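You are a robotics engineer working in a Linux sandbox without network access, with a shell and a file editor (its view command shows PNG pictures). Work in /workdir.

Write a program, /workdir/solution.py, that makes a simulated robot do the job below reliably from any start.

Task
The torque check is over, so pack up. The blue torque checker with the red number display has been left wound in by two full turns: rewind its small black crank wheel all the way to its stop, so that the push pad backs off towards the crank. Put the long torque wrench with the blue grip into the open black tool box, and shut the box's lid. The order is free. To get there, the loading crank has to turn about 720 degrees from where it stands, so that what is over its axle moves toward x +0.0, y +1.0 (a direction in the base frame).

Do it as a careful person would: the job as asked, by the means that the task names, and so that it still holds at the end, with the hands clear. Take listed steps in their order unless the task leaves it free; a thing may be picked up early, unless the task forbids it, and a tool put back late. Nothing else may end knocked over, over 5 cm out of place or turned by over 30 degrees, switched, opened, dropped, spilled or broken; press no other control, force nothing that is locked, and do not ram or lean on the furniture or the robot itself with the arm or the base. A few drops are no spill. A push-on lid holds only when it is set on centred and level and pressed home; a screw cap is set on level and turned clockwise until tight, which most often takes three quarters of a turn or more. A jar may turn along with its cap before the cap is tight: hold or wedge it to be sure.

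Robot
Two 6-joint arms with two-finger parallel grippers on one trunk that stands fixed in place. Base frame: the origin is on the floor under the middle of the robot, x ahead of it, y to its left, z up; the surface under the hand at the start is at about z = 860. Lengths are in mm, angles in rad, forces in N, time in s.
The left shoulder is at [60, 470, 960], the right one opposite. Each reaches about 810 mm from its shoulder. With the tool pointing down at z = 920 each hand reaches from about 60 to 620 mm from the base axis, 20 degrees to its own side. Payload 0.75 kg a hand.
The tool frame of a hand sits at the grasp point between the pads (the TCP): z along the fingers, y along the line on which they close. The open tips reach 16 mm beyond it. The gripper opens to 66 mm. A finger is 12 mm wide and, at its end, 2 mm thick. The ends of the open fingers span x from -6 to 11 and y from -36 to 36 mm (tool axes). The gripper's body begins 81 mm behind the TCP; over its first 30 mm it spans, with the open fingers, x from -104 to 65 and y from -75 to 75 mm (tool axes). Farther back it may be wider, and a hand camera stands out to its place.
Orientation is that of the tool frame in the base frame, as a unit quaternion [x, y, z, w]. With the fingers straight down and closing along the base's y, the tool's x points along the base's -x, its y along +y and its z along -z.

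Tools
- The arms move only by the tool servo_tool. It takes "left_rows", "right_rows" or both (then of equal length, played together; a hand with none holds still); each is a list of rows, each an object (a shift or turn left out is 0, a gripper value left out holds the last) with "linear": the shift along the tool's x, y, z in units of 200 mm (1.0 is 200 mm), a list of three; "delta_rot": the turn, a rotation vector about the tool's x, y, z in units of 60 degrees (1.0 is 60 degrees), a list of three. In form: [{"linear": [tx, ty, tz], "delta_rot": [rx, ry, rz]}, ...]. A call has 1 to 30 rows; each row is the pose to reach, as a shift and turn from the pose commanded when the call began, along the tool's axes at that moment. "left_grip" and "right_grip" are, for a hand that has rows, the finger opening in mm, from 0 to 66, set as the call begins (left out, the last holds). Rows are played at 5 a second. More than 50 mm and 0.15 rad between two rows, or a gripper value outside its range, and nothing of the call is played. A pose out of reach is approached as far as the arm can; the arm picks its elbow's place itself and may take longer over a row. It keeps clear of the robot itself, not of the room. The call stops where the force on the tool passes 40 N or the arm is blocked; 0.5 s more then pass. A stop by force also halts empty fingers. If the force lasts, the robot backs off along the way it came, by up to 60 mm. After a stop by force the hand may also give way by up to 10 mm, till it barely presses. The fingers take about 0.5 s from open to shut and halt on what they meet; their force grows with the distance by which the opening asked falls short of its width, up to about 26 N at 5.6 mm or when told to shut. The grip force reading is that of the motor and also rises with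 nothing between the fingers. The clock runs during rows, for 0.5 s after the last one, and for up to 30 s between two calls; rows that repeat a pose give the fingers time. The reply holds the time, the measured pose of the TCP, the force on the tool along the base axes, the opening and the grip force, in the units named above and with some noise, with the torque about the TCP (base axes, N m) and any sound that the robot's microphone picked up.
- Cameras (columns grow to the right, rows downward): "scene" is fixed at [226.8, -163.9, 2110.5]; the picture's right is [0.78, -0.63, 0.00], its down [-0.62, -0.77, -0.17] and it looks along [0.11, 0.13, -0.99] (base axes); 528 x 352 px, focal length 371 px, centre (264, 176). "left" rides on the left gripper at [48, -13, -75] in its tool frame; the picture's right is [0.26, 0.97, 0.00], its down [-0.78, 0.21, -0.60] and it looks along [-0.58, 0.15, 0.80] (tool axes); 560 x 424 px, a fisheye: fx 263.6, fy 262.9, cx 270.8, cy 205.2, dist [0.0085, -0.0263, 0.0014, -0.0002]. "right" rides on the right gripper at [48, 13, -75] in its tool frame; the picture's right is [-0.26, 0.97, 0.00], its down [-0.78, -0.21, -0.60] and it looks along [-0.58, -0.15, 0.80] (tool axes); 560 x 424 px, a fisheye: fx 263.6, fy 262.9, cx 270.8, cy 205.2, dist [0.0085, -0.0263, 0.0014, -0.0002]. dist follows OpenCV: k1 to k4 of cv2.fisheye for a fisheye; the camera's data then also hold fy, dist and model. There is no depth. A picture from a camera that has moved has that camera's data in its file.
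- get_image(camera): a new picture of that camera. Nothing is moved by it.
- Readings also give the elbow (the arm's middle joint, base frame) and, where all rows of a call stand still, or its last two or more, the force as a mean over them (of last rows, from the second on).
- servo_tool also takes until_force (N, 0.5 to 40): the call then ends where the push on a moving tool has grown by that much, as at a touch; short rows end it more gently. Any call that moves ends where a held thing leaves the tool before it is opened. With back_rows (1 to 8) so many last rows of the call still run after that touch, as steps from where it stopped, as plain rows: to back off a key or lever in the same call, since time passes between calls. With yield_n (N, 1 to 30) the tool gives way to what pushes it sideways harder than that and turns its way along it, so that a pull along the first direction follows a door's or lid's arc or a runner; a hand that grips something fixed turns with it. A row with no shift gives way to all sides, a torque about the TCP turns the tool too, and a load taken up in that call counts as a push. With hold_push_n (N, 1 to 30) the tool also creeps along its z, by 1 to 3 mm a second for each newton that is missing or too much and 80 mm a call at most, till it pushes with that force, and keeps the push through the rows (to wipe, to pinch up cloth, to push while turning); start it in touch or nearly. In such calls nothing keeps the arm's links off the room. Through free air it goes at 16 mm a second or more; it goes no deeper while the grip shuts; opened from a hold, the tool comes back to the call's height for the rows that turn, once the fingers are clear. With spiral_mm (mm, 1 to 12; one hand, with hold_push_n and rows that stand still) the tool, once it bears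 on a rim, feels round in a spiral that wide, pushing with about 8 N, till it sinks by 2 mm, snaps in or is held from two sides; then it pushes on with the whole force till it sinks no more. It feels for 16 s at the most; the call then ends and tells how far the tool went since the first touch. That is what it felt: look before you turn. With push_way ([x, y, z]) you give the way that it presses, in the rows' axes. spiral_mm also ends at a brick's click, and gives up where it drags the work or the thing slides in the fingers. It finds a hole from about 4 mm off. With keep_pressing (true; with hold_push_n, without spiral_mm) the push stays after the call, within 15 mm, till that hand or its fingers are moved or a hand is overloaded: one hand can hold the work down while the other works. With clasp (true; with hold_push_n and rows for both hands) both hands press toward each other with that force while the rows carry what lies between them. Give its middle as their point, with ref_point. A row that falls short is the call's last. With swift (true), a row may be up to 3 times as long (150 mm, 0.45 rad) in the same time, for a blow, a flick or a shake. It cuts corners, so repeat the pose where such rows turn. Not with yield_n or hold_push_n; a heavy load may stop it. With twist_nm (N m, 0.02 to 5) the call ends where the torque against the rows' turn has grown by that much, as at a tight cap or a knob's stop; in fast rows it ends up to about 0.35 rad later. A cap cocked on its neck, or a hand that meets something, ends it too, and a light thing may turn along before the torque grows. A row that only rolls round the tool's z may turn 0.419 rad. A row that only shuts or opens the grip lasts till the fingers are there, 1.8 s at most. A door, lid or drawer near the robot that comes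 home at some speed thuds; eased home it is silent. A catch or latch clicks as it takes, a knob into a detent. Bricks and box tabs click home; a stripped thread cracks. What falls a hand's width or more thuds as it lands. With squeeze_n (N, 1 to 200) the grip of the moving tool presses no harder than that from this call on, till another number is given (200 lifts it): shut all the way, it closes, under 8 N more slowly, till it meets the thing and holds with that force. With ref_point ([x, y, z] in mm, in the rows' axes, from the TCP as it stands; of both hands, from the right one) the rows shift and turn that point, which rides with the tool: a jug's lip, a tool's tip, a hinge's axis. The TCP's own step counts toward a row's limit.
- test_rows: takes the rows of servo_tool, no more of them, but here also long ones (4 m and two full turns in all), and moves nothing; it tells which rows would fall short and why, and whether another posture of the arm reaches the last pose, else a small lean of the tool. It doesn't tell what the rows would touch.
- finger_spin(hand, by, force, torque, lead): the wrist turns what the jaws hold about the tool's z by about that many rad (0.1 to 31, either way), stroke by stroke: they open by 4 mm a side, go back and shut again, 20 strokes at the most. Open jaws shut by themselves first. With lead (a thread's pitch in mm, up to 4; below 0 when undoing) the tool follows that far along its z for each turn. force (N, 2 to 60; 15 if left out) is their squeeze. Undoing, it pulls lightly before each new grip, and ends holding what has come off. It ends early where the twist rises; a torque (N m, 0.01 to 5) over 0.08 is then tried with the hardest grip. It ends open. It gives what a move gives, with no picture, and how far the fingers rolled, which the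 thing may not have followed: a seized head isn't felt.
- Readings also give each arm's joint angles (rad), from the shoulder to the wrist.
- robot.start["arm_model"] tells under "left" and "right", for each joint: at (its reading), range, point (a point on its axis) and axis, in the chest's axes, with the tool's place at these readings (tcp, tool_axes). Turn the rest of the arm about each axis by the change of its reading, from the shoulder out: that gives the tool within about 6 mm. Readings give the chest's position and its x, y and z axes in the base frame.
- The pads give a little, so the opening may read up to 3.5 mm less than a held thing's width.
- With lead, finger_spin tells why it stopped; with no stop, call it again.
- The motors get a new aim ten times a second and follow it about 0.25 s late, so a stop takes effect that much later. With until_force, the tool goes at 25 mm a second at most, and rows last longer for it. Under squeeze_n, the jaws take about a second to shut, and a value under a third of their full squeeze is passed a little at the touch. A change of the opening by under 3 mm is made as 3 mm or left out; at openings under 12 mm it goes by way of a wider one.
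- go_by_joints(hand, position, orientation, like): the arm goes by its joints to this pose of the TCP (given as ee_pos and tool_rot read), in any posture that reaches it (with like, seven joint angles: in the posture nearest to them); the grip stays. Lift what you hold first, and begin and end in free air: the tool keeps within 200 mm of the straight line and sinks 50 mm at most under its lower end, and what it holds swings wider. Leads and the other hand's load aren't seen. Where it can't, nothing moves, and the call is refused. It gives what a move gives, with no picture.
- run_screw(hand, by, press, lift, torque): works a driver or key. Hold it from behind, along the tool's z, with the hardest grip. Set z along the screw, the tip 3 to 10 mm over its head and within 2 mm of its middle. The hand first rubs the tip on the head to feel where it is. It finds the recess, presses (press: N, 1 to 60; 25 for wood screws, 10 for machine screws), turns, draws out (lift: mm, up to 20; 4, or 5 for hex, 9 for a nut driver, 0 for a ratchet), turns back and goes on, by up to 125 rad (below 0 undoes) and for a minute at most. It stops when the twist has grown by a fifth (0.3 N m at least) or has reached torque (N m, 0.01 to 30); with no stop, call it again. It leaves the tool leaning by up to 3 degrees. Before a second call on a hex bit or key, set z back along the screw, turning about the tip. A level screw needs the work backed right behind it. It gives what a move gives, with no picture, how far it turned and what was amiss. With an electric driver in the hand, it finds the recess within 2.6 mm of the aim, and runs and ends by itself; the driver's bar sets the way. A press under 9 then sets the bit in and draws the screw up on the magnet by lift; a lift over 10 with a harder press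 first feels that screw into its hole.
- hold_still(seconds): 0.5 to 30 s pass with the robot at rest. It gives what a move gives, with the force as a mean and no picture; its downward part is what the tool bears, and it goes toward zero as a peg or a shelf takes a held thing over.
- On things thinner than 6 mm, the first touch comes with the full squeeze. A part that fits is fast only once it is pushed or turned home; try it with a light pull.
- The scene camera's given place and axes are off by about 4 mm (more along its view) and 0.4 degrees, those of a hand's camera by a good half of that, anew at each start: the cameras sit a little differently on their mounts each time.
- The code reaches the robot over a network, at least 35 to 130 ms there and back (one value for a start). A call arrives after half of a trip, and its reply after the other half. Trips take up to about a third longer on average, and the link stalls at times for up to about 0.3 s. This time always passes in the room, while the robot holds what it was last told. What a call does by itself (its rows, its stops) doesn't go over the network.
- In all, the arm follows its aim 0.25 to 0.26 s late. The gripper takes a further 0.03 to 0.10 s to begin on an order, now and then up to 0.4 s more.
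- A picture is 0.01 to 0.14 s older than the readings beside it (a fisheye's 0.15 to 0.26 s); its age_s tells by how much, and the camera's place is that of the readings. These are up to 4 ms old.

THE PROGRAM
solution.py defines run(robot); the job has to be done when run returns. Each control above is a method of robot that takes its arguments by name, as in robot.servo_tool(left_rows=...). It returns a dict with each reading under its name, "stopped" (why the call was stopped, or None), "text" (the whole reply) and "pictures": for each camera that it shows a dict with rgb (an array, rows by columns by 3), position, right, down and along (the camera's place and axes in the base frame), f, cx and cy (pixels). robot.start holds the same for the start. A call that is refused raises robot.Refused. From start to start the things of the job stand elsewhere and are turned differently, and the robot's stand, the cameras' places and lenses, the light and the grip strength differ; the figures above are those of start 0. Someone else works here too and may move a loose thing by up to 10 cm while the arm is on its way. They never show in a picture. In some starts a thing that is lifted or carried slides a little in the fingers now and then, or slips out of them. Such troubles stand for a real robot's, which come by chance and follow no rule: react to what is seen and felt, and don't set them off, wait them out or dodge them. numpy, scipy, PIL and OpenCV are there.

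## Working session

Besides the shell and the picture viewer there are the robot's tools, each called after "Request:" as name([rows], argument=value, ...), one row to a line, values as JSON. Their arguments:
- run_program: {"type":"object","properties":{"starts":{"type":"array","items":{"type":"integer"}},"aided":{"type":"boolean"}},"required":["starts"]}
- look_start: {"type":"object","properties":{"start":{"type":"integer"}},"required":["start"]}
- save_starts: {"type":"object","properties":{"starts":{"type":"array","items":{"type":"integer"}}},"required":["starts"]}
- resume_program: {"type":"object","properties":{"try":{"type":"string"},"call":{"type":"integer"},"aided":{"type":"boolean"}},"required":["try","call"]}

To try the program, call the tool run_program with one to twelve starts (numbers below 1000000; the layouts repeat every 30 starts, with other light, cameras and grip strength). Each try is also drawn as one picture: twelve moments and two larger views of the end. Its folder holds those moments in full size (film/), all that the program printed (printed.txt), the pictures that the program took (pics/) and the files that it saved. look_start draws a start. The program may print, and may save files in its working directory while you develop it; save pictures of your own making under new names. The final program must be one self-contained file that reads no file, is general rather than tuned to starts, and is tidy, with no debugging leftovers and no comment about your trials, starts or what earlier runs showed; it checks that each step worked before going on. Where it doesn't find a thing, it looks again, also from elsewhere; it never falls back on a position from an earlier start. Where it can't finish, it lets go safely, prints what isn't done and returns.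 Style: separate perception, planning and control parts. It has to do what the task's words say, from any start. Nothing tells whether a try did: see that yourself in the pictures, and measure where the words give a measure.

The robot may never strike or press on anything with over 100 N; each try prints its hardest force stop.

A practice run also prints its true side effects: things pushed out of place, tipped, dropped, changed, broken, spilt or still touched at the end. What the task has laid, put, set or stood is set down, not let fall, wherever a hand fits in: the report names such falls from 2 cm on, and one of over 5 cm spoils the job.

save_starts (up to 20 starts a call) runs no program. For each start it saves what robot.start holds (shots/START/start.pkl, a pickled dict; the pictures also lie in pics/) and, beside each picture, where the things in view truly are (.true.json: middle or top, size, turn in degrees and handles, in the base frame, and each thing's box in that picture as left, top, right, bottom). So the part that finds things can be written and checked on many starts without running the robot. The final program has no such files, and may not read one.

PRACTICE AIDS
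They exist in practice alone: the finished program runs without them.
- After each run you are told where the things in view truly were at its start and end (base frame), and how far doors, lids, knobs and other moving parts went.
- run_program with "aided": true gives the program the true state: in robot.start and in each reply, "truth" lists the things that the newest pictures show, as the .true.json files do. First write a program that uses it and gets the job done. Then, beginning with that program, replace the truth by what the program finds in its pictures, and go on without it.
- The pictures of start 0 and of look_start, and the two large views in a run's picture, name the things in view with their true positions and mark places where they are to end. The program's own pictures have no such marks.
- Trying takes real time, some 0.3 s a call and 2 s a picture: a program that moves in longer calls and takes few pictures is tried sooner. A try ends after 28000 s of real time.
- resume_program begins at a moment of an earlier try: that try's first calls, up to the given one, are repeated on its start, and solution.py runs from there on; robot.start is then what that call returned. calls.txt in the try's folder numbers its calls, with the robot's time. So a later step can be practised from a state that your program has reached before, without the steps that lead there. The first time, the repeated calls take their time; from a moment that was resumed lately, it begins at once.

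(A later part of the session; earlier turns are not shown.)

```bash
cd /workdir; ls; wc -l src/*.py dev/*.py; cat mk.sh; cat src/a_geometry.py src/b_things.py
```

```text
dev
mk.sh
mont.py
pics
runs
shots
show_truth.py
solution.py
src
start0
v
    86 src/a_geometry.py
   103 src/b_things.py
   239 src/c_perception.py
    98 src/cc_models.py
   121 src/cd_finders.py
   181 src/d_planning.py
   154 src/e_plan_jobs.py
   107 src/g_arm.py
   338 src/h_task.py
    32 dev/cam.py
    51 dev/dbg.py
    46 dev/kin.py
    53 dev/lib0.py
     1 dev/none.py
    46 dev/offl.py
    13 dev/t_box.py
    32 dev/t_cal.py
    48 dev/t_cal2.py
    26 dev/t_cal3.py
    37 dev/t_cal4.py
    14 dev/t_chk.py
    18 dev/t_col.py
    15 dev/t_dbg.py
    10 dev/t_find.py
    20 dev/t_plan.py
    12 dev/t_wr.py
    12 dev/t_zoom.py
    60 dev/x_lid.py
     6 dev/x_views.py
  1979 total
#!/bin/bash
# usage: mk.sh [experiment files...]   builds /tmp/sol.py and solution.py
cd /workdir; cat $(LC_ALL=C ls src/*.py) > /tmp/sol.py
if [ $# -gt 0 ]; then cat /tmp/sol.py dev/dbg.py "$@" > solution.py; fi
"""Packs up a torque checking bench: wrench into the tool box, lid shut, crank wound back.

Lengths are in mm and angles in rad, in the robot's base frame. Poses are 4x4 matrices.
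"""
from dataclasses import dataclass, replace

import cv2
import numpy as np
from scipy.spatial.transform import Rotation

rad = np.radians
X, Y, Z = np.eye(3)


class Trouble(Exception):
    """A step did not work."""


# ======================================================================================
# Geometry
# ======================================================================================

def unit(v):
    v = np.asarray(v, float)
    return v / np.maximum(np.linalg.norm(v, axis=-1, keepdims=True), 1e-9)


def wrap(angle):
    return (angle + np.pi) % (2 * np.pi) - np.pi


def frame(position=(0, 0, 0), rotation=np.eye(3)):
    """Pose(s) from position(s) and rotation matrix(es)."""
    position, rotation = np.asarray(position, float), np.asarray(rotation, float)
    pose = np.zeros(np.broadcast_shapes(position.shape[:-1], rotation.shape[:-2]) + (4, 4))
    pose[..., :3, :3], pose[..., :3, 3], pose[..., 3, 3] = rotation, position, 1
    return pose


def spin(vector):
    """Rotation matrix(es) of rotation vector(s)."""
    vector = np.asarray(vector, float)
    return Rotation.from_rotvec(vector.reshape(-1, 3)).as_matrix().reshape(vector.shape + (3,))


def turn(axis, angle):
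    """Rotation matrix(es) about one axis."""
    return spin(np.multiply.outer(angle, axis))


def rotation_vector(rotation):
    return Rotation.from_matrix(rotation).as_rotvec()


def carry(pose, points):
    """Points (..., n, 3) given in the frame(s) `pose`, in the parent frame."""
    return points @ np.swapaxes(pose[..., :3, :3], -1, -2) + pose[..., None, :3, 3]


def shifted(pose, offset):
    return frame(pose[..., :3, 3] + offset, pose[..., :3, :3])


def flat_pose(x, y, z, yaw):
    return frame(np.stack(np.broadcast_arrays(x, y, z), -1), turn(Z, yaw))


def heading(pose):
    return np.arctan2(pose[..., 1, 0], pose[..., 0, 0])


def pose_line(start, end, step, step_turn=0.08):
    """Evenly spaced poses after `start`, up to and including `end`."""
    shift = end[:3, 3] - start[:3, 3]
    swing = rotation_vector(end[:3, :3] @ start[:3, :3].T)
    count = int(max(1, np.ceil(np.linalg.norm(shift) / step), np.ceil(np.linalg.norm(swing) / step_turn)))
    part = np.arange(1, count + 1)[:, None] / count
    return frame(start[:3, 3] + part * shift, spin(part * swing) @ start[:3, :3])


def lattice(*axes):
    """All combinations of the values on the axes, one per row."""
    return np.stack(np.meshgrid(*axes, indexing="ij"), -1).reshape(-1, len(axes))


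POINTING_DOWN = np.column_stack([-X, Y, -Z])
# ======================================================================================
# The things of the job: their shapes and where they stand
# ======================================================================================

BENCH = 860.0


def blocks(pose, *extents):
    """Solid blocks given by their (x0, x1, y0, y1, z0, z1) in a frame, as (pose, half size) pairs."""
    spans = np.array(extents, float).reshape(-1, 3, 2)
    return [(pose @ frame(span.mean(1)), (span[:, 1] - span[:, 0]) / 2) for span in spans]


@dataclass(frozen=True)
class Box:
    """The tool box. Its frame lies on the bench under its middle, y pointing at the hinge.

    The lid's frame lies on the hinge; the shut lid reaches out along -y and rises along z.
    """
    pose: np.ndarray
    lid: float

    HALF_LENGTH, HALF_WIDTH, RIM, FLOOR = 198.0, 102.0, 123.0, 4.0
    FLOOR_HALF_LENGTH, FLOOR_HALF_WIDTH = 188.5, 92.5
    HINGE = np.array([0.0, 106.0, 124.0])
    LID_FRONT, LID_TOP, WIDE_OPEN = -209.0, 52.0, rad(105)
    BODY_SOLIDS = 5

    def lid_pose(self, angle=None):
        return self.pose @ frame(self.HINGE, turn(-X, self.lid if angle is None else angle))

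    def solids(self):
        a, b, h, front, top = self.HALF_LENGTH, self.HALF_WIDTH, self.RIM, self.LID_FRONT, self.LID_TOP
        body = blocks(self.pose, (-a - 3, a + 3, -b - 5, -b + 3, 0, h), (-a - 3, a + 3, b - 3, b + 3, 0, h),
                      (-a - 3, -a + 3, -b, b, 0, h), (a - 3, a + 3, -b, b, 0, h), (-a, a, -b, b, 0, self.FLOOR))
        lid = blocks(self.lid_pose(), (-a, a, front, 0, top - 4, top), (-a, a, front - 4, front + 3, -6, top - 6),
                     (-a - 3, -a + 3, front, 0, 0, top), (a - 3, a + 3, front, 0, 0, top),
                     (-a, a, -6, 0, 0, top), (-80, 80, -122, -92, top, top + 35))
        return body + lid

    def holds(self, points):
        """Tells for each point whether it lies within the walls."""
        return (np.abs(carry(np.linalg.inv(self.pose), points)[..., :2]) < (self.HALF_LENGTH, self.HALF_WIDTH)).all(-1)


@dataclass(frozen=True)
class Wrench:
    """The torque wrench. Its frame lies in its middle, x pointing at the blue grip."""
    pose: np.ndarray

    HALF_LENGTH, RADIUS, SHAFT_RADIUS, GRIP_FROM, HEAD_TO = 166.0, 13.0, 8.0, 57.0, -138.0
    BALANCE = 11.0

    def ends(self):
        return carry(self.pose, np.outer([-1, 1], X) * self.HALF_LENGTH)

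    def solids(self):
        a, r = self.HALF_LENGTH, self.RADIUS
        return blocks(self.pose, (-a, a, -r, r, -r, r))


@dataclass(frozen=True)
class Checker:
    """The torque checker. Its frame lies on the crank's axle, x pointing along it into the checker.

    The crank's angle counts from the peg being on top, in the sense that winds the pad back.
    """
    pose: np.ndarray

    THROW, PEG_RADIUS, PEG_SPAN = 35.0, 8.0, (-68.0, -16.0)
    WHEEL_RADIUS, WHEEL_SPAN = 43.4, (-16.0, -5.3)
    PLATE = (39.0, 234.0, -116.0, 375.0, -53.0, -16.7)
    BEARING = (49.0, 77.5, -24.7, 24.7, -16.7, 13.0)
    ANVIL = (126.0, 149.4, -24.7, 24.7, -16.7, 13.0)
    DISPLAY = (175.0, 240.0, 55.0, 285.0, -25.0, 95.0)
    RAILS, RAIL_RADIUS = ((83.4, -6.0), (129.6, -6.0)), 3.1
    AXLE_HEIGHT = 55.0

    @classmethod
    def peg(cls, angle, x):
        """Point(s) on the peg's axis, in the checker's frame."""
        return np.stack(np.broadcast_arrays(x, cls.THROW * np.sin(angle), cls.THROW * np.cos(angle)), -1)

    def solids(self, with_crank=True):
        r = self.WHEEL_RADIUS
        crank = [(self.PEG_SPAN[0], 55, -r, r, -r, r)] if with_crank else []
        return blocks(self.pose, self.PLATE, (49, 160, -45, 345, -25, 25), self.DISPLAY, *crank)

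    def surroundings(self):
        """The bench, and the walls and cabinets behind and beside it."""
        return blocks(self.pose, (-2000, 2000, -2000, 2000, -500, -self.AXLE_HEIGHT),
                      (275, 2000, -2000, 2000, -500, 2000), (-2000, 2000, 520, 2000, -500, 2000))


def solids_of(*things):
    """The solids of those things whose place is known."""
    return [solid for thing in things if thing is not None for solid in thing.solids()]


def moved(before, after):
    """Tells whether two sightings of a thing differ by more than the cameras' errors."""
    return (np.linalg.norm(after.pose[:3, 3] - before.pose[:3, 3]) > 10
            or abs(wrap(heading(after.pose) - heading(before.pose))) > rad(4))
```

```bash
cd /workdir; cat src/g_arm.py src/h_task.py
```

```text
# ======================================================================================
# Control
# ======================================================================================

class Arm:
    """Drives one arm. The soft joints trail their command, so each command leads by that lag."""
    LAG = np.array([0.004, 0.016, 0.010, 0.006, 0.006, 0.005])
    ROWS_PER_CALL = 30
    STRETCHED = 1.0

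    def __init__(self, robot, side):
        self.robot, self.side = robot, side
        self.kin = Kinematics(robot.start["arm_model"][side], np.array(robot.start["chest position"]))
        self.reading = robot.start
        self.home = self.commanded = self.pose
        self.sense = np.zeros(6)
        self.bias = np.array([0, -0.006, 0, 0, 0, 0])
        self.clicks = 0

    @property
    def pose(self):
        rotation = Rotation.from_quat(self.reading[self.side + "_tool_rot"]).as_matrix()
        return frame(self.reading[self.side + "_ee_pos"], rotation)

    @property
    def joints(self):
        return self.kin.joints(self.pose)

    @property
    def opening(self):
        return self.reading[self.side + "_opening"]

    def short_of(self, goal):
        return goal[:3, 3] - self.pose[:3, 3]

    def _play(self, commands, **options):
        """Sends commanded poses as rows. Returns False if the robot stopped the move."""
        for first in range(0, len(commands), self.ROWS_PER_CALL):
            part = commands[first:first + self.ROWS_PER_CALL]
            rows = [{"linear": (step[:3, 3] / 200).tolist(),
                     "delta_rot": (rotation_vector(step[:3, :3]) / rad(60)).tolist()}
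                    for step in np.linalg.inv(self.commanded) @ np.array(part)]
            self.reading = self.robot.servo_tool(**{self.side + "_rows": rows}, **options)
            self.clicks += "click" in self.reading["text"]
            self.commanded = part[-1]
            if self.reading["stopped"]:
                self.commanded, self.sense = self.pose, np.zeros(6)
                return False
        return True

    def attempt(self, poses):
        """Takes the tool through the poses, one row each. Returns False if the robot stopped it."""
        before, commands = self.joints, [self.commanded]
        for q in self.kin.joints(np.array(poses)):
            self.sense = np.clip(self.sense + (q - before) / 0.004, -1, 1)
            before = q
            command = self.kin.pose(q + self.LAG * self.sense + self.bias)
            commands += list(pose_line(commands[-1], command, 45, 0.14))
        return self._play(commands[1:])

    def follow(self, poses):
        """Takes the tool through free air. At long reach friction alone reads as a force, so it goes on after a stop."""
        poses, stalls = np.array(poses), 0
        while True:
            before = self.pose
            if self.attempt(poses):
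                return
            stalls += np.linalg.norm(self.short_of(before)) < 3
            by_friction = "force" in self.reading["stopped"] and self.kin.elbow_bend(self.joints) < self.STRETCHED
            if stalls > 3 or not by_friction:
                raise Trouble(f"the {self.side} arm was stopped: {self.reading['stopped']}")
            nearest = np.argmin(np.abs((self.kin.joints(poses) - self.joints) * SWAY).sum(1))
            poses = poses[min(nearest + 1, len(poses) - 1):]

    def move(self, goal, step=20):
        self.follow(pose_line(self.pose, goal, step))

    def settle(self, goal, step=20):
        """Moves straight to a goal in free air and corrects what the joints fall short."""
        for _ in range(3):
            self.move(goal, step)
            self.bias = np.clip(self.bias + 0.7 * (self.kin.joints(goal) - self.joints), -0.04, 0.04)
            if np.linalg.norm(self.short_of(goal)) < 2:
                break

    def travel(self, goal, hand, solids):
        """Goes to a goal by a way that keeps clear of the solids."""
        self.follow(self.kin.pose(plan_route(self.kin, self.joints, self.kin.joints(goal), hand, solids)))
        self.settle(goal)

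    def touch_down(self, start, reach):
        """Lowers the tool from `start` in small steps until it stops following. Tells whether it did."""
        for depth in np.arange(4, reach + 1, 4):
            goal, before = shifted(start, -depth * Z), self.pose
            if self.attempt([goal]) and self.short_of(before)[2] < 1.7 and self.short_of(goal)[2] < -3:
                return True
        return False

    def relax(self):
        """Stops pressing: commands the pose that the tool has."""
        self.sense = np.zeros(6)
        self.attempt([self.pose])

    def grip(self, opening, squeeze=200):
        self._play([self.commanded] * 4, **{self.side + "_grip": opening, "squeeze_n": squeeze})


class Workplace:
    """The two arms, and what the cameras have shown of the bench."""
    LOOKOUTS = (("right", (250, -250, 1235)), ("left", (250, 250, 1235)), ("right", (270, -620, 1170)),
                ("left", (270, 560, 1170)))

    def __init__(self, robot):
        self.robot = robot
        self.arms = {side: Arm(robot, side) for side in ("left", "right")}
        self.kins = {side: arm.kin for side, arm in self.arms.items()}
        self.box = self.checker = self.wrench = None
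        self.clutter = []

    @property
    def joints(self):
        return {side: arm.joints for side, arm in self.arms.items()}

    def view(self, camera):
        picture = self.robot.get_image(camera=camera)["pictures"][camera]
        if camera == "scene":
            parts = [arm_spheres(arm.kin, arm.joints, hand_spheres(arm.opening, tips=True)) for arm in self.arms.values()]
            return View(picture, np.vstack([np.column_stack(part) for part in parts]))
        arm = self.arms[camera]
        fingers = finger_spheres(arm.opening)
        return View(picture, np.column_stack([carry(arm.pose, fingers[:, :3]), fingers[:, 3]]))

    def search(self, name, find):
        """Looks for a thing with the scene camera; failing that, with the hands elsewhere and with their cameras."""
        found = find(self.view("scene"))
        for side, place in self.LOOKOUTS:
            if found is not None:
                break
            self.travel(self.arms[side], frame(place, POINTING_DOWN))
            found = find(self.view("scene")) or find(self.view(side))
            self.go_home(self.arms[side])
        if found is None:
            raise Trouble(f"the {name} is not to be seen")
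        return found

    def locate_box(self):
        lid_angles = rad([105, 85, 65, 35, 2])
        self.box = self.search("tool box", lambda view: find_box(view, lid_angles, self.box))

    def locate_checker(self):
        self.checker = self.search("torque checker", lambda view: find_checker(view, solids_of(self.box)))

    def locate_wrench(self):
        self.wrench = None
        self.wrench = self.search("wrench", lambda view: find_wrench(view, self.box, solids_of(self.checker)))
        self.clutter = find_clutter(self.view("scene"), solids_of(self.box, self.checker, self.wrench))

    def obstacles(self, *things):
        """For each arm: the things, the other arm, the room and the clutter."""
        room_solids = self.checker.surroundings() if self.checker else blocks(np.eye(4), (-900, 900, -900, 900, 0, BENCH + 90))
        common = room_solids + self.clutter + solids_of(*things)
        return {side: common + arm_solids(other.kin, other.joints)
                for side, other in zip(self.arms, reversed(self.arms.values()))}

    def travel(self, arm, goal, load=np.empty((0, 4))):
        """Takes an arm to a goal around all that is known; `load` holds the spheres of what it carries."""
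        solids = self.obstacles(self.box, self.checker, self.wrench)[arm.side]
        arm.travel(goal, np.vstack([hand_spheres(arm.opening, tips=True), load]), solids)

    def go_home(self, arm):
        if np.linalg.norm(arm.short_of(arm.home)) > 20:
            self.travel(arm, arm.home)


def chosen(plan, what):
    """The arm's side and the details of a rated plan, if it is good enough."""
    rating, side, details = plan
    if rating < -15:
        raise Trouble(f"no hand has the room and reach to {what}")
    return side, details


class WrenchJob:
    """Takes the wrench from the bench and lays it on the floor of the box."""
    name = "the wrench is not in the box"
    SHAFT_READS = (12, 19)

    def __init__(self, place):
        self.place = place

    def is_done(self):
        place = self.place
        place.locate_box()
        place.locate_wrench()
        return place.box.holds(place.wrench.ends()).all()

    def work(self):
        if self.place.box.lid < rad(80):
            raise Trouble("the lid of the box is not open")
        arm, grasp = self.approach()
        self.pick(arm, grasp)
        try:
            self.lay_in_box(arm, np.linalg.inv(grasp))
        except Trouble:
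            self.put_back(arm, np.linalg.inv(grasp))
            raise

    def approach(self):
        """Brings a hand over the wrench, and follows it if it has been moved meanwhile."""
        place = self.place
        for _ in range(3):
            box, wrench = place.box, place.wrench
            side, grasp = chosen(plan_pick(place.kins, wrench, box, place.obstacles(box, place.checker)), "move the wrench")
            arm = place.arms[side]
            for other in place.arms.values():
                if other is not arm:
                    place.go_home(other)
            arm.grip(PICK_OPENING)
            place.travel(arm, shifted(wrench.pose @ grasp, LOOK_HEIGHT * Z))
            view = place.view("scene")
            place.box = find_box(view, [box.lid], box) or box
            place.wrench = find_wrench(view, place.box, solids_of(place.checker), wrench) or wrench
            if not moved(box, place.box) and not moved(wrench, place.wrench):
                place.wrench = wrench
                return arm, grasp
        raise Trouble("the wrench does not stay where it is seen")

    def pick(self, arm, grasp):
        place, wrench = self.place, self.place.wrench
        chrome = LIGHT if place.box.holds(wrench.pose[None, :3, 3])[0] else COOL
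        for height in (55, 18):
            arm.settle(shifted(wrench.pose @ grasp, height * Z), 15)
            if height > 20:
                wrench = sight_lying_wrench(place.view(arm.side), wrench, chrome)
                if wrench is None:
                    raise Trouble("the wrench is not under the hand")
                arm.settle(shifted(wrench.pose @ grasp, height * Z))
        hold = wrench.pose @ grasp
        arm.grip(DROP_OPENING + 4)
        arm.touch_down(shifted(hold, 18 * Z), 34)
        arm.relax()
        arm.grip(0)
        self.taken_from = arm.pose
        if not self.holding(arm):
            arm.grip(PICK_OPENING)
            raise Trouble("the fingers missed the wrench's shaft")
        place.wrench = None
        arm.move(shifted(hold, LOOK_HEIGHT * Z), 12)

    def holding(self, arm):
        return self.SHAFT_READS[0] < arm.opening < self.SHAFT_READS[1]

    def carry_over_box(self, arm, in_hand):
        """Brings the wrench to the start of its way down into the box, and returns that way."""
        place, sighted = self.place, False
        for _ in range(4):
            box = place.box
            solids = place.obstacles(box, place.checker)[arm.side]
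            rating, path = plan_placing(arm.kin, box, in_hand, solids, arm.joints)
            chosen((rating, arm.side, path), "lay the wrench in the box")
            place.travel(arm, path[0], wrench_spheres(in_hand))
            if not self.holding(arm):
                raise Trouble("the wrench slipped out of the fingers")
            view = place.view("scene")
            place.box = find_box(view, [box.lid], box) or box
            if moved(box, place.box):
                continue
            place.box = box
            slide = held_wrench_slide(view, Wrench(arm.pose @ in_hand), box.solids())
            if abs(slide) < 4 or (sighted and abs(slide) < 9):
                return path
            in_hand, sighted = shifted(in_hand, slide * in_hand[:3, 0]), True
        raise Trouble("the wrench can't be lined up with the box")

    def lay_in_box(self, arm, in_hand):
        path = self.carry_over_box(arm, in_hand)
        way_down = np.concatenate([pose_line(start, end, 12, 0.04) for start, end in zip(path[:-2], path[1:-1])])
        arm.follow(way_down)
        arm.settle(path[-2])
        near_floor = shifted(path[-1], 14 * Z)
        arm.move(near_floor, 6)
        arm.touch_down(near_floor, 32)
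        arm.relax()
        arm.grip(DROP_OPENING)
        arm.follow([*way_down[::-2], path[0]])

    def put_back(self, arm, in_hand):
        """Sets a wrench that is still in the fingers down where it was taken from."""
        if self.holding(arm):
            near_bench = shifted(self.taken_from, 14 * Z)
            self.place.travel(arm, shifted(self.taken_from, LOOK_HEIGHT * Z), wrench_spheres(in_hand))
            arm.move(near_bench, 12)
            arm.touch_down(near_bench, 24)
            arm.relax()
            arm.grip(PICK_OPENING)


class LidJob:
    """Tips the lid forward and presses it into its catch."""
    name = "the lid of the box is not shut and latched"
    LYING = rad(15)

    def __init__(self, place):
        self.place, self.latched = place, False

    def is_done(self):
        self.place.locate_box()
        return self.place.box.lid < self.LYING and self.latched

    def work(self):
        clicks = sum(arm.clicks for arm in self.place.arms.values())
        if self.place.box.lid > self.LYING:
            self.tip()
        else:
            self.press()
        self.latched = sum(arm.clicks for arm in self.place.arms.values()) > clicks

    def reach_for(self, planner, what):
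        """Plans a stroke on the lid and brings the shut fingers to its start."""
        place, box = self.place, self.place.box
        side, path = chosen(planner(place.kins, place.joints, box, place.obstacles(place.checker)), what)
        arm = place.arms[side]
        arm.grip(0)
        place.travel(arm, path[0])
        place.box = find_box(place.view("scene"), [box.lid], box) or box
        if moved(box, place.box):
            raise Trouble("the box has been moved")
        return arm, path

    def tip(self):
        arm, path = self.reach_for(plan_tipping, "tip the lid")
        arm.follow(np.concatenate([pose_line(start, end, 10) for start, end in zip(path, path[1:])]))
        self.place.box = find_box(self.place.view("scene"), rad([65, 45, 2]), self.place.box) or self.place.box

    def press(self):
        arm, (over, on) = self.reach_for(plan_pressing, "press the lid")
        clicks = arm.clicks
        arm.move(shifted(on, 18 * Z), 8)
        for depth in range(-12, 37, 4):
            if not arm.attempt([shifted(on, -depth * Z)]) or arm.clicks > clicks:
                break
        arm.move(over, 12)


class CrankJob:
    """Takes the crank round by its peg until the stop is felt."""
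    name = "the crank is not wound back to its stop"
    WOUND_IN, PIECE, TRAIL = rad(720), rad(32), rad(7)
    PEG_READS, PEG_SQUEEZE, PEG_LOOSE = (8, 19), 8, 24
    # The peg rolls along the fingers, so each turn takes three holds: from angle and depth, to angle and depth.
    HOLDS = ((0, 10, rad(130), 22), (rad(130), 8, rad(240), 14), (rad(240), 26, rad(360), 14))

    def __init__(self, place):
        self.place, self.first_angle, self.angle, self.at_stop = place, None, 0.0, False

    def is_done(self):
        return self.at_stop

    def work(self):
        place = self.place
        place.locate_box()
        place.checker = find_checker(place.view("scene"), solids_of(place.box)) or place.checker
        side, self.attitude = chosen(plan_cranking(place.kins, place.checker, place.obstacles(place.box)), "turn the crank")
        arm = place.arms[side]
        lookout = peg_hold(place.checker, self.attitude, 0, LOOK_DEPTH)
        arm.grip(66)
        place.travel(arm, lookout)
        self.sight(arm)
        arm.grip(self.PEG_LOOSE + 10)
        arm.settle(self.hold(self.angle, -25))
        try:
            self.wind(arm)
        finally:
            arm.relax()
            arm.grip(40)
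            arm.move(shifted(arm.pose, -45 * arm.pose[:3, 2]), 10)
        arm.move(lookout)
        arm.grip(66)
        self.sight(arm)
        self.at_stop = self.angle - self.first_angle > self.WOUND_IN - rad(30)

    def sight(self, arm):
        """Measures where the crank is for this posture of the arm, and how it stands."""
        seen = sight_crank(self.place.view(arm.side), arm.pose, self.place.checker, solids_of(self.place.box))
        if seen is None:
            raise Trouble("the hand's camera does not show the crank")
        self.checker, angle = seen
        self.angle += wrap(angle - self.angle)
        if self.first_angle is None:
            self.first_angle = self.angle

    def hold(self, angle, depth):
        return peg_hold(self.checker, self.attitude, angle, depth)

    def wind(self, arm):
        """Turns the crank, hold after hold, until it resists."""
        while self.angle - self.first_angle < 1.6 * self.WOUND_IN:
            turns, ahead = divmod(self.angle + rad(20), 2 * np.pi)
            start, start_depth, end, end_depth = next(hold for hold in self.HOLDS if ahead < hold[2])
            span = np.array([start, end]) + 2 * np.pi * turns
            angles = np.linspace(self.angle, span[1], 1 + 4 * int(np.ceil((span[1] - self.angle) / self.PIECE - 0.5)))
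            holds = self.hold(angles, np.interp(angles, span, (start_depth, end_depth)))
            arm.settle(holds[0], 8)
            arm.grip(0, self.PEG_SQUEEZE)
            for k in range(4, len(angles), 4):
                went = arm.attempt(holds[k - 3:k + 1])
                if not self.PEG_READS[0] < arm.opening < self.PEG_READS[1]:
                    raise Trouble("the peg slipped out of the fingers")
                if not went or abs(arm.short_of(holds[k]) @ holds[k, :3, 1]) > 10:
                    return
                self.angle = angles[k] - self.TRAIL
            arm.grip(self.PEG_LOOSE)
        raise Trouble("the crank turns on without a stop")


def carry_out(job, place, tries):
    """Works at a job until it checks out as done, with both hands back home after each try."""
    for tries_left in range(tries, -1, -1):
        try:
            for arm in place.arms.values():
                place.go_home(arm)
            if job.is_done():
                return True
            if tries_left:
                job.work()
        except (Trouble, place.robot.Refused) as trouble:
            print(f"Trouble: {trouble}")
    return False


def run(robot):
    place = Workplace(robot)
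    place.locate_box()
    place.locate_checker()
    wrench, lid, crank = WrenchJob(place), LidJob(place), CrankJob(place)
    undone = []
    if not carry_out(wrench, place, 5):
        undone += [wrench, lid]
    elif not carry_out(lid, place, 7):
        undone.append(lid)
    if not carry_out(crank, place, 5):
        undone.append(crank)
    print("Not done: " + "; ".join(job.name for job in undone) if undone else "All done.")
```

```bash
cd /workdir; cat src/c_perception.py src/cc_models.py
```

```text
# ======================================================================================
# Perception: outlines of the things are fitted to the edges in the pictures
# ======================================================================================

COOL, BLUE, LIGHT = range(3)
MARK = np.dtype([("at", "f4", 3), ("along", "f4", 3), ("out", "f4", 3), ("faces", "f4", (2, 3)),
                 ("radius", "f4"), ("depth", "f4"), ("shade", "i4"), ("weight", "f4")])


def marks(at, along, out, shade, weight=1.0, faces=0, radius=0, depth=25):
    """Places on an outline where a shade is stronger inside than outside (weaker if weight < 0).

    The outline runs `radius` beside `at`, on the side `out`, and the inside is at least `depth` wide.
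    Where the normals of two `faces` are given, it is an outline only while just one of them is seen.
    """
    made = np.zeros(len(at), MARK)
    for name, value in zip(MARK.names, (at, along, out, faces, radius, depth, shade, weight)):
        made[name] = value
    return made


def edge(start, end, out, shade, count, **options):
    start, end = np.array(start, float), np.array(end, float)
    part = (np.arange(count)[:, None] + 0.5) / count
    return marks(start + part * (end - start), unit(end - start), out, shade, **options)


def rod(start, end, radius, shade, count, **options):
    side = np.cross(Z, np.subtract(end, start))
    return np.concatenate([edge(start, end, way * side, shade, count, radius=radius, depth=radius, **options)
                           for way in (-1, 1)])


def rod_end(middle, radius, facing, shade, count, with_face=True, **options):
    """The round edge at an end of a rod that lies along x; the shade may or may not cover the end's face."""
    radial = turn(X, np.arange(count) * 2 * np.pi / count) @ Z
    faces = np.stack([radial, np.broadcast_to(facing * X if with_face else -Z, radial.shape)], 1)
    return marks(middle + radius * radial, np.cross(X, radial), facing * X + with_face * radial, shade,
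                 faces=faces, **options)


def block_outline(extent, shade, spacing, rounding=0.0, **options):
    low, high = np.reshape(extent, (3, 2)).T + np.array([[rounding], [-rounding]])
    made = []
    for axis, first, second in lattice(range(3), (-1, 1), (-1, 1)):
        faces = np.eye(3)[[axis - 1, axis - 2]] * [[first], [second]]
        start = np.where(faces.sum(0) > 0, high, low)
        length = high[axis] - low[axis]
        made.append(edge(start, start + length * np.eye(3)[axis], faces.sum(0), shade, int(np.ceil(length / spacing)),
                         faces=faces, radius=rounding, **options))
    return np.concatenate(made)


def patch_outline(middle, half_a, half_b, shade, counts, **options):
    """The border of a flat rectangle."""
    return np.concatenate([edge(middle + way * out - along, middle + way * out + along, way * out, shade, count, **options)
                           for along, out, count in ((half_a, half_b, counts[0]), (half_b, half_a, counts[1]))
                           for way in (-1, 1)])


def crosses(eye, points, solids, spheres):
    """Tells for each point whether a solid or a sphere lies between it and the eye."""
    rays, hit = points - eye, np.zeros(len(points), bool)
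    for pose, half in solids:
        start, ray = (eye - pose[:3, 3]) @ pose[:3, :3], rays @ pose[:3, :3] + 1e-9
        near, far = np.sort([(-half - start) / ray, (half - start) / ray], axis=0)
        hit |= np.maximum(near.max(1), 0) < np.minimum(far.min(1), 1)
    offsets = spheres[:, :3] - eye
    part = np.clip(rays @ offsets.T / (rays ** 2).sum(1)[:, None], 0, 1)
    return hit | (np.linalg.norm(part[..., None] * rays[:, None] - offsets, axis=-1) < spheres[:, 3]).any(1)


class View:
    """A picture with its camera, and the spheres that cover the robot's own parts in front of it."""
    FISHEYE_CIRCLE = 1.03

    def __init__(self, picture, robot_spheres):
        self.picture, self.robot_spheres = picture, robot_spheres
        self.pose = frame(picture["position"], np.column_stack([picture[k] for k in ("right", "down", "along")]))
        self.fisheye = picture.get("model") == "fisheye"
        self.reaches, self.sharpness = ((14, 9, 6, 4, 2.5), 2) if self.fisheye else ((4, 3, 2, 1.5), 1.2)
        rgb = picture["rgb"].astype(np.float32)
        rgb *= 170 / max(np.percentile(rgb.mean(2), 85), 90)
        cool = rgb[..., 2] - rgb[..., 0]
        self.shades = np.stack([cool / 22, np.clip(cool - 4, 0, 50) / 10, np.sqrt(rgb.mean(2)) / 0.9])
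        self.blurred = {}

    def pixels(self, points):
        """Columns and rows of points in the camera's frame."""
        x, y, z = np.moveaxis(points, -1, 0)
        camera = self.picture
        if self.fisheye:
            off_axis = np.hypot(x, y) + 1e-6
            angle = np.arctan2(off_axis, z)
            scale = angle * np.polyval([*camera["dist"][::-1], 1], angle ** 2) / off_axis
        else:
            scale = 1 / np.maximum(z, 1)
        return camera["cx"] + camera["f"] * scale * x, camera["cy"] + camera.get("fy", camera["f"]) * scale * y

    def shows(self, column, row):
        height, width = self.shades.shape[1:]
        inside = (column > 1) & (column < width - 2) & (row > 1) & (row < height - 2)
        if self.fisheye:
            inside &= np.hypot(column - self.picture["cx"], row - self.picture["cy"]) < self.FISHEYE_CIRCLE * self.picture["f"]
        return inside

    def sample(self, shade, column, row, blur):
        if blur not in self.blurred:
            self.blurred[blur] = np.vstack([cv2.GaussianBlur(layer, (0, 0), blur) for layer in self.shades])
        return cv2.remap(self.blurred[blur], np.float32(column), np.float32(row + shade * self.shades.shape[1]),
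                         cv2.INTER_LINEAR)

    def look_up(self, layer, points):
        """A layer's values at points in the base frame; 0 outside the picture."""
        column, row = self.pixels(carry(np.linalg.inv(self.pose), points))
        shown = self.shows(column, row)
        return layer[np.int32(row * shown + 0.5), np.int32(column * shown + 0.5)] * shown

    def flanks(self, poses, outline, reach):
        """The pixels `reach` inside and outside each mark for each pose, and the weights of the marks in view."""
        seen = np.float32(np.linalg.inv(self.pose) @ poses)
        axes = np.swapaxes(seen[:, :3, :3], 1, 2)
        rays = outline["at"] + (axes @ seen[:, :3, 3:])[:, None, :, 0]
        across = unit(np.cross(outline["along"], rays)).astype(np.float32)
        across *= np.where(np.einsum("nmi,mi->nm", across, outline["out"]) < 0, -1, 1)[..., None]
        step = np.linalg.norm(rays, axis=-1) * np.float32(reach / self.picture["f"])
        inside, outside = (np.array(self.pixels((rays + across * (outline["radius"] + offset)[..., None]) @ axes))
                           for offset in (-np.minimum(step, outline["depth"]), step))
        counts = np.einsum("nmi,mki->nmk", rays, outline["faces"]).prod(-1) <= 0
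        return inside, outside, counts * self.shows(*inside) * self.shows(*outside) * np.abs(outline["weight"])

    def agreement(self, poses, outline, reach):
        """For each pose and mark: the contrast found within `reach` pixels (-1 to 1), and the mark's weight."""
        *flanks, weight = self.flanks(poses, outline, reach)
        inside, outside = (self.sample(outline["shade"], *pixels, max(0.6, reach / 2.5)) for pixels in flanks)
        contrast = (inside - outside) * np.sign(outline["weight"])
        return contrast / (np.abs(contrast) + 1), weight

    def misses(self, poses, outline, reach):
        """For each pose, by how many pixels the marks miss the edges that lie within `reach` at the first pose."""
        inside, outside, weight = self.flanks(poses, outline, 1)
        at, normal = (inside + outside) / 2, unit((outside - inside)[:, 0].T).T
        offsets = np.arange(-reach, reach + 0.1, 0.25)
        before, after = (self.sample(outline["shade"], *(at[:, :1] + normal[:, None] * (offsets[:, None] + side)), 0.6)
                         for side in (-0.8, 0.8))
        contrast = (before - after) * np.sign(outline["weight"])
        found = offsets[contrast.argmax(0)]
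        clear = (weight[0] > 0) & (contrast.max(0) > 0.4) & (np.abs(found) < reach)
        return (np.einsum("inm,im->nm", at - at[:, :1], normal) - found)[:, clear]

    def unhidden(self, pose, outline, solids):
        """The marks that neither the solids nor the robot hide."""
        eye, points = self.pose[:3, 3], carry(pose, outline["at"])
        points = points + unit(eye - points) * (14 + 1.5 * outline["radius"][:, None])
        return outline[~crosses(eye, points, solids, self.robot_spheres)]


@dataclass(frozen=True)
class Fit:
    """Fitted values, the weight of the marks in view, and how well these agree with the picture."""
    values: np.ndarray
    weight: float
    quality: float

    @property
    def merit(self):
        return self.weight * (self.quality - 0.15)


def tally(view, poses, outlines, reach):
    """For each guess, its summed agreement and the summed weight; `poses` holds all guesses for each outline."""
    total = np.zeros((2, len(poses[0])))
    for part_poses, outline in zip(poses, outlines):
        if len(outline):
            contrast, weight = view.agreement(part_poses, outline, reach)
            total += (contrast * weight).sum(1), weight.sum(1)
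    return total


def likely_guesses(view, model, guesses, spacing, count):
    """The best of many rough guesses, which lie `spacing` apart, and no two of them alike."""
    if not len(guesses):
        return []
    outlines = [outline[::2] for outline in model.outlines]
    score = np.concatenate([tally(view, model.poses(some), outlines, view.reaches[0])[0]
                            for some in np.array_split(guesses, 1 + len(guesses) // 2000)])
    best = []
    for _ in range(count):
        best.append(guesses[np.argmax(score)])
        score[(np.abs(guesses - best[-1]) <= 2.5 * np.array(spacing)).all(1)] = -np.inf
    return best


def visible_outlines(view, model, values):
    solids = model.solids(values)
    return [view.unhidden(pose, outline, solids) for pose, outline in zip(model.poses(values), model.outlines)]


def rated(view, model, values):
    score, weight = tally(view, model.poses(values[None]), visible_outlines(view, model, values), view.sharpness)[:, 0]
    return Fit(values, weight, score / max(weight, 1))


def close_in(view, model, guess, spread):
    """Improves a guess by drawing ever closer samples around the best ones so far."""
    rng = np.random.default_rng(0)
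    mean, scatter, free = guess, np.diag(spread ** 2), np.count_nonzero(spread)
    for reach in view.reaches:
        outlines = visible_outlines(view, model, mean)
        for _ in range(2 + free // 2):
            samples = rng.multivariate_normal(mean, scatter, 40 * free, method="eigh")
            score = tally(view, model.poses(samples), outlines, reach)[0]
            score -= 0.15 * (((samples - guess) / np.maximum(spread, 1e-9)) ** 2).sum(1)
            best = samples[np.argsort(-score)[:5 * free]]
            scatter = 0.3 * scatter + 0.7 * (best - mean).T @ (best - mean) / len(best)
            mean = best.mean(0)
    return mean


def snap(view, model, guess, spread, start):
    """Draws the outlines on to the nearest edges by robust least squares, with the guess as a prior."""
    nudges = np.vstack([np.zeros(len(guess)), 0.01 * np.eye(len(guess))])
    change = (start - guess) / np.maximum(spread, 1e-9)
    for reach in np.repeat(view.reaches[1:], 3):
        parts = zip(model.poses(guess + (change + nudges) * spread), visible_outlines(view, model, guess + change * spread))
        miss = np.hstack([np.empty((len(nudges), 0))]
                         + [view.misses(poses, outline, reach) for poses, outline in parts if len(outline)])
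        slope = (miss[1:] - miss[0]) / 0.01
        weighted = slope / (1 + (3 * miss[0] / reach) ** 2)
        change -= np.linalg.solve(weighted @ slope.T + np.eye(len(guess)), weighted @ miss[0] + change)
    return guess + change * spread


def best_fit(view, model, guesses, spread):
    """Fits the model from each guess, whose values may be off by about `spread`, and returns the best fit."""
    fits, spread = [], np.array(spread, float)
    for guess in np.array(guesses, float):
        fits.append(rated(view, model, snap(view, model, guess, spread, close_in(view, model, guess, spread))))
    return max(fits, key=lambda fit: fit.merit, default=Fit(None, 0.0, 0.0))


class BoxModel:
    """Values: x, y, heading, lid angle."""

    def __init__(self):
        a, b, front, rounding = Box.HALF_LENGTH, Box.HALF_WIDTH, Box.LID_FRONT, 12
        walls = block_outline((-a, a, -b, b, 0, Box.RIM), COOL, 28)
        walls["at"] *= np.where(walls["at"][:, 2:] < 1, (0.985, 0.94, 1), 1)
        body = [walls[(walls["at"][:, 1] < b) | (walls["at"][:, 2] < Box.RIM)],
                patch_outline(Box.FLOOR * Z, Box.FLOOR_HALF_LENGTH * X, Box.FLOOR_HALF_WIDTH * Y, LIGHT, (14, 8))]
        top = block_outline((-a, a, front, 0, -rounding, Box.LID_TOP), COOL, 28, rounding)
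        lid = [top[(top["at"][:, 2] > 1) & (top["at"][:, 1] < -rounding - 1)]]
        for way in (-1, 1):
            latch = way * 113
            body.append(rod((latch - 20, -b - 4, 119), (latch + 20, -b - 4, 119), 3, LIGHT, 2))
            lid.append(patch_outline(np.array([latch, front - 1, 5.5]), 20 * X, 17.5 * Z, LIGHT, (3, 3), weight=1.5, depth=16))
            lid.append(edge((way * a, -10, 0), (way * a, front + 10, 0), (way, 0, -1), COOL, 7, faces=(way * X, -Z)))
        self.outlines = [np.concatenate(body), np.concatenate(lid)]

    @staticmethod
    def thing(values):
        x, y, yaw, lid = np.moveaxis(values, -1, 0)
        return Box(flat_pose(x, y, BENCH, yaw), np.clip(lid, 0, Box.WIDE_OPEN + 0.05))

    def poses(self, values):
        box = self.thing(values)
        return box.pose, box.lid_pose()

    def solids(self, values):
        return self.thing(values).solids()


class WrenchModel:
    """Values: x, y, z, heading and pitch in the frame `base`.

    The chrome is cooler than the bench and lighter than the box. The flanks mirror the ground, so they look slim.
    """

    def __init__(self, chrome, around=(), base=np.eye(4)):
        self.around, self.base = list(around), base
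        end, grip, head, radius = Wrench.HALF_LENGTH - 2, Wrench.GRIP_FROM, Wrench.HEAD_TO, Wrench.RADIUS - 0.5
        self.outlines = [np.concatenate([
            rod(grip * X, end * X, radius, BLUE, 10), rod(head * X, grip * X, Wrench.SHAFT_RADIUS - 1, chrome, 16),
            rod_end(end * X, radius, 1, BLUE, 12, False), rod_end(grip * X, radius, -1, BLUE, 24, False),
            block_outline((-end, head, -13, 13, -13, 13), chrome, 10, depth=14)])]

    def thing(self, values):
        return Wrench(self.base @ frame(values[..., :3], turn(Z, values[..., 3]) @ turn(Y, values[..., 4])))

    def poses(self, values):
        return [self.thing(values).pose]

    def solids(self, values):
        return self.around


class CheckerModel:
    """Values: x, y, z, heading."""

    def __init__(self, around):
        self.around = list(around)
        face, back = Checker.WHEEL_SPAN
        outline = [block_outline(Checker.PLATE, COOL, 14)]
        for x, facing, shade in ((face, -1, LIGHT), (back, 1, LIGHT), (back, 1, BLUE)):
            outline.append(rod_end(x * X, Checker.WHEEL_RADIUS, facing, shade, 48, weight=-1.2, depth=8))
        for front, rear, _, half, _, top in (Checker.BEARING, Checker.ANVIL):
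            outline.append(patch_outline((front + rear) / 2 * X + top * Z, (rear - front) / 2 * X, half * Y, BLUE, (4, 6),
                                         weight=-1, depth=14))
        outline += [rod((x, 40, z), (x, 280, z), Checker.RAIL_RADIUS, BLUE, 10, weight=-1) for x, z in Checker.RAILS]
        self.outlines = [np.concatenate(outline)]

    @staticmethod
    def thing(values):
        return Checker(flat_pose(*np.moveaxis(values, -1, 0)))

    def poses(self, values):
        return [self.thing(values).pose]

    def solids(self, values):
        wheel = [(*Checker.WHEEL_SPAN, -y, y, -z, z) for y, z in ((38, 18), (30, 30), (18, 38))]
        return self.around + blocks(self.thing(values).pose, Checker.BEARING, Checker.ANVIL, Checker.DISPLAY, *wheel)


class Askew:
    """A model as a hand's camera sees it, with three more values: the hand is turned otherwise than it reads."""

    def __init__(self, model, tool):
        self.model, self.outlines, self.pivot = model, model.outlines, tool[:3, 3]

    def skew(self, values):
        return frame(self.pivot, spin(values[..., -3:])) @ frame(-self.pivot)

    def poses(self, values):
        return [self.skew(values) @ pose for pose in self.model.poses(values[..., :-3])]

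    def solids(self, values):
        return [(self.skew(values) @ pose, half) for pose, half in self.model.solids(values[:-3])]
```

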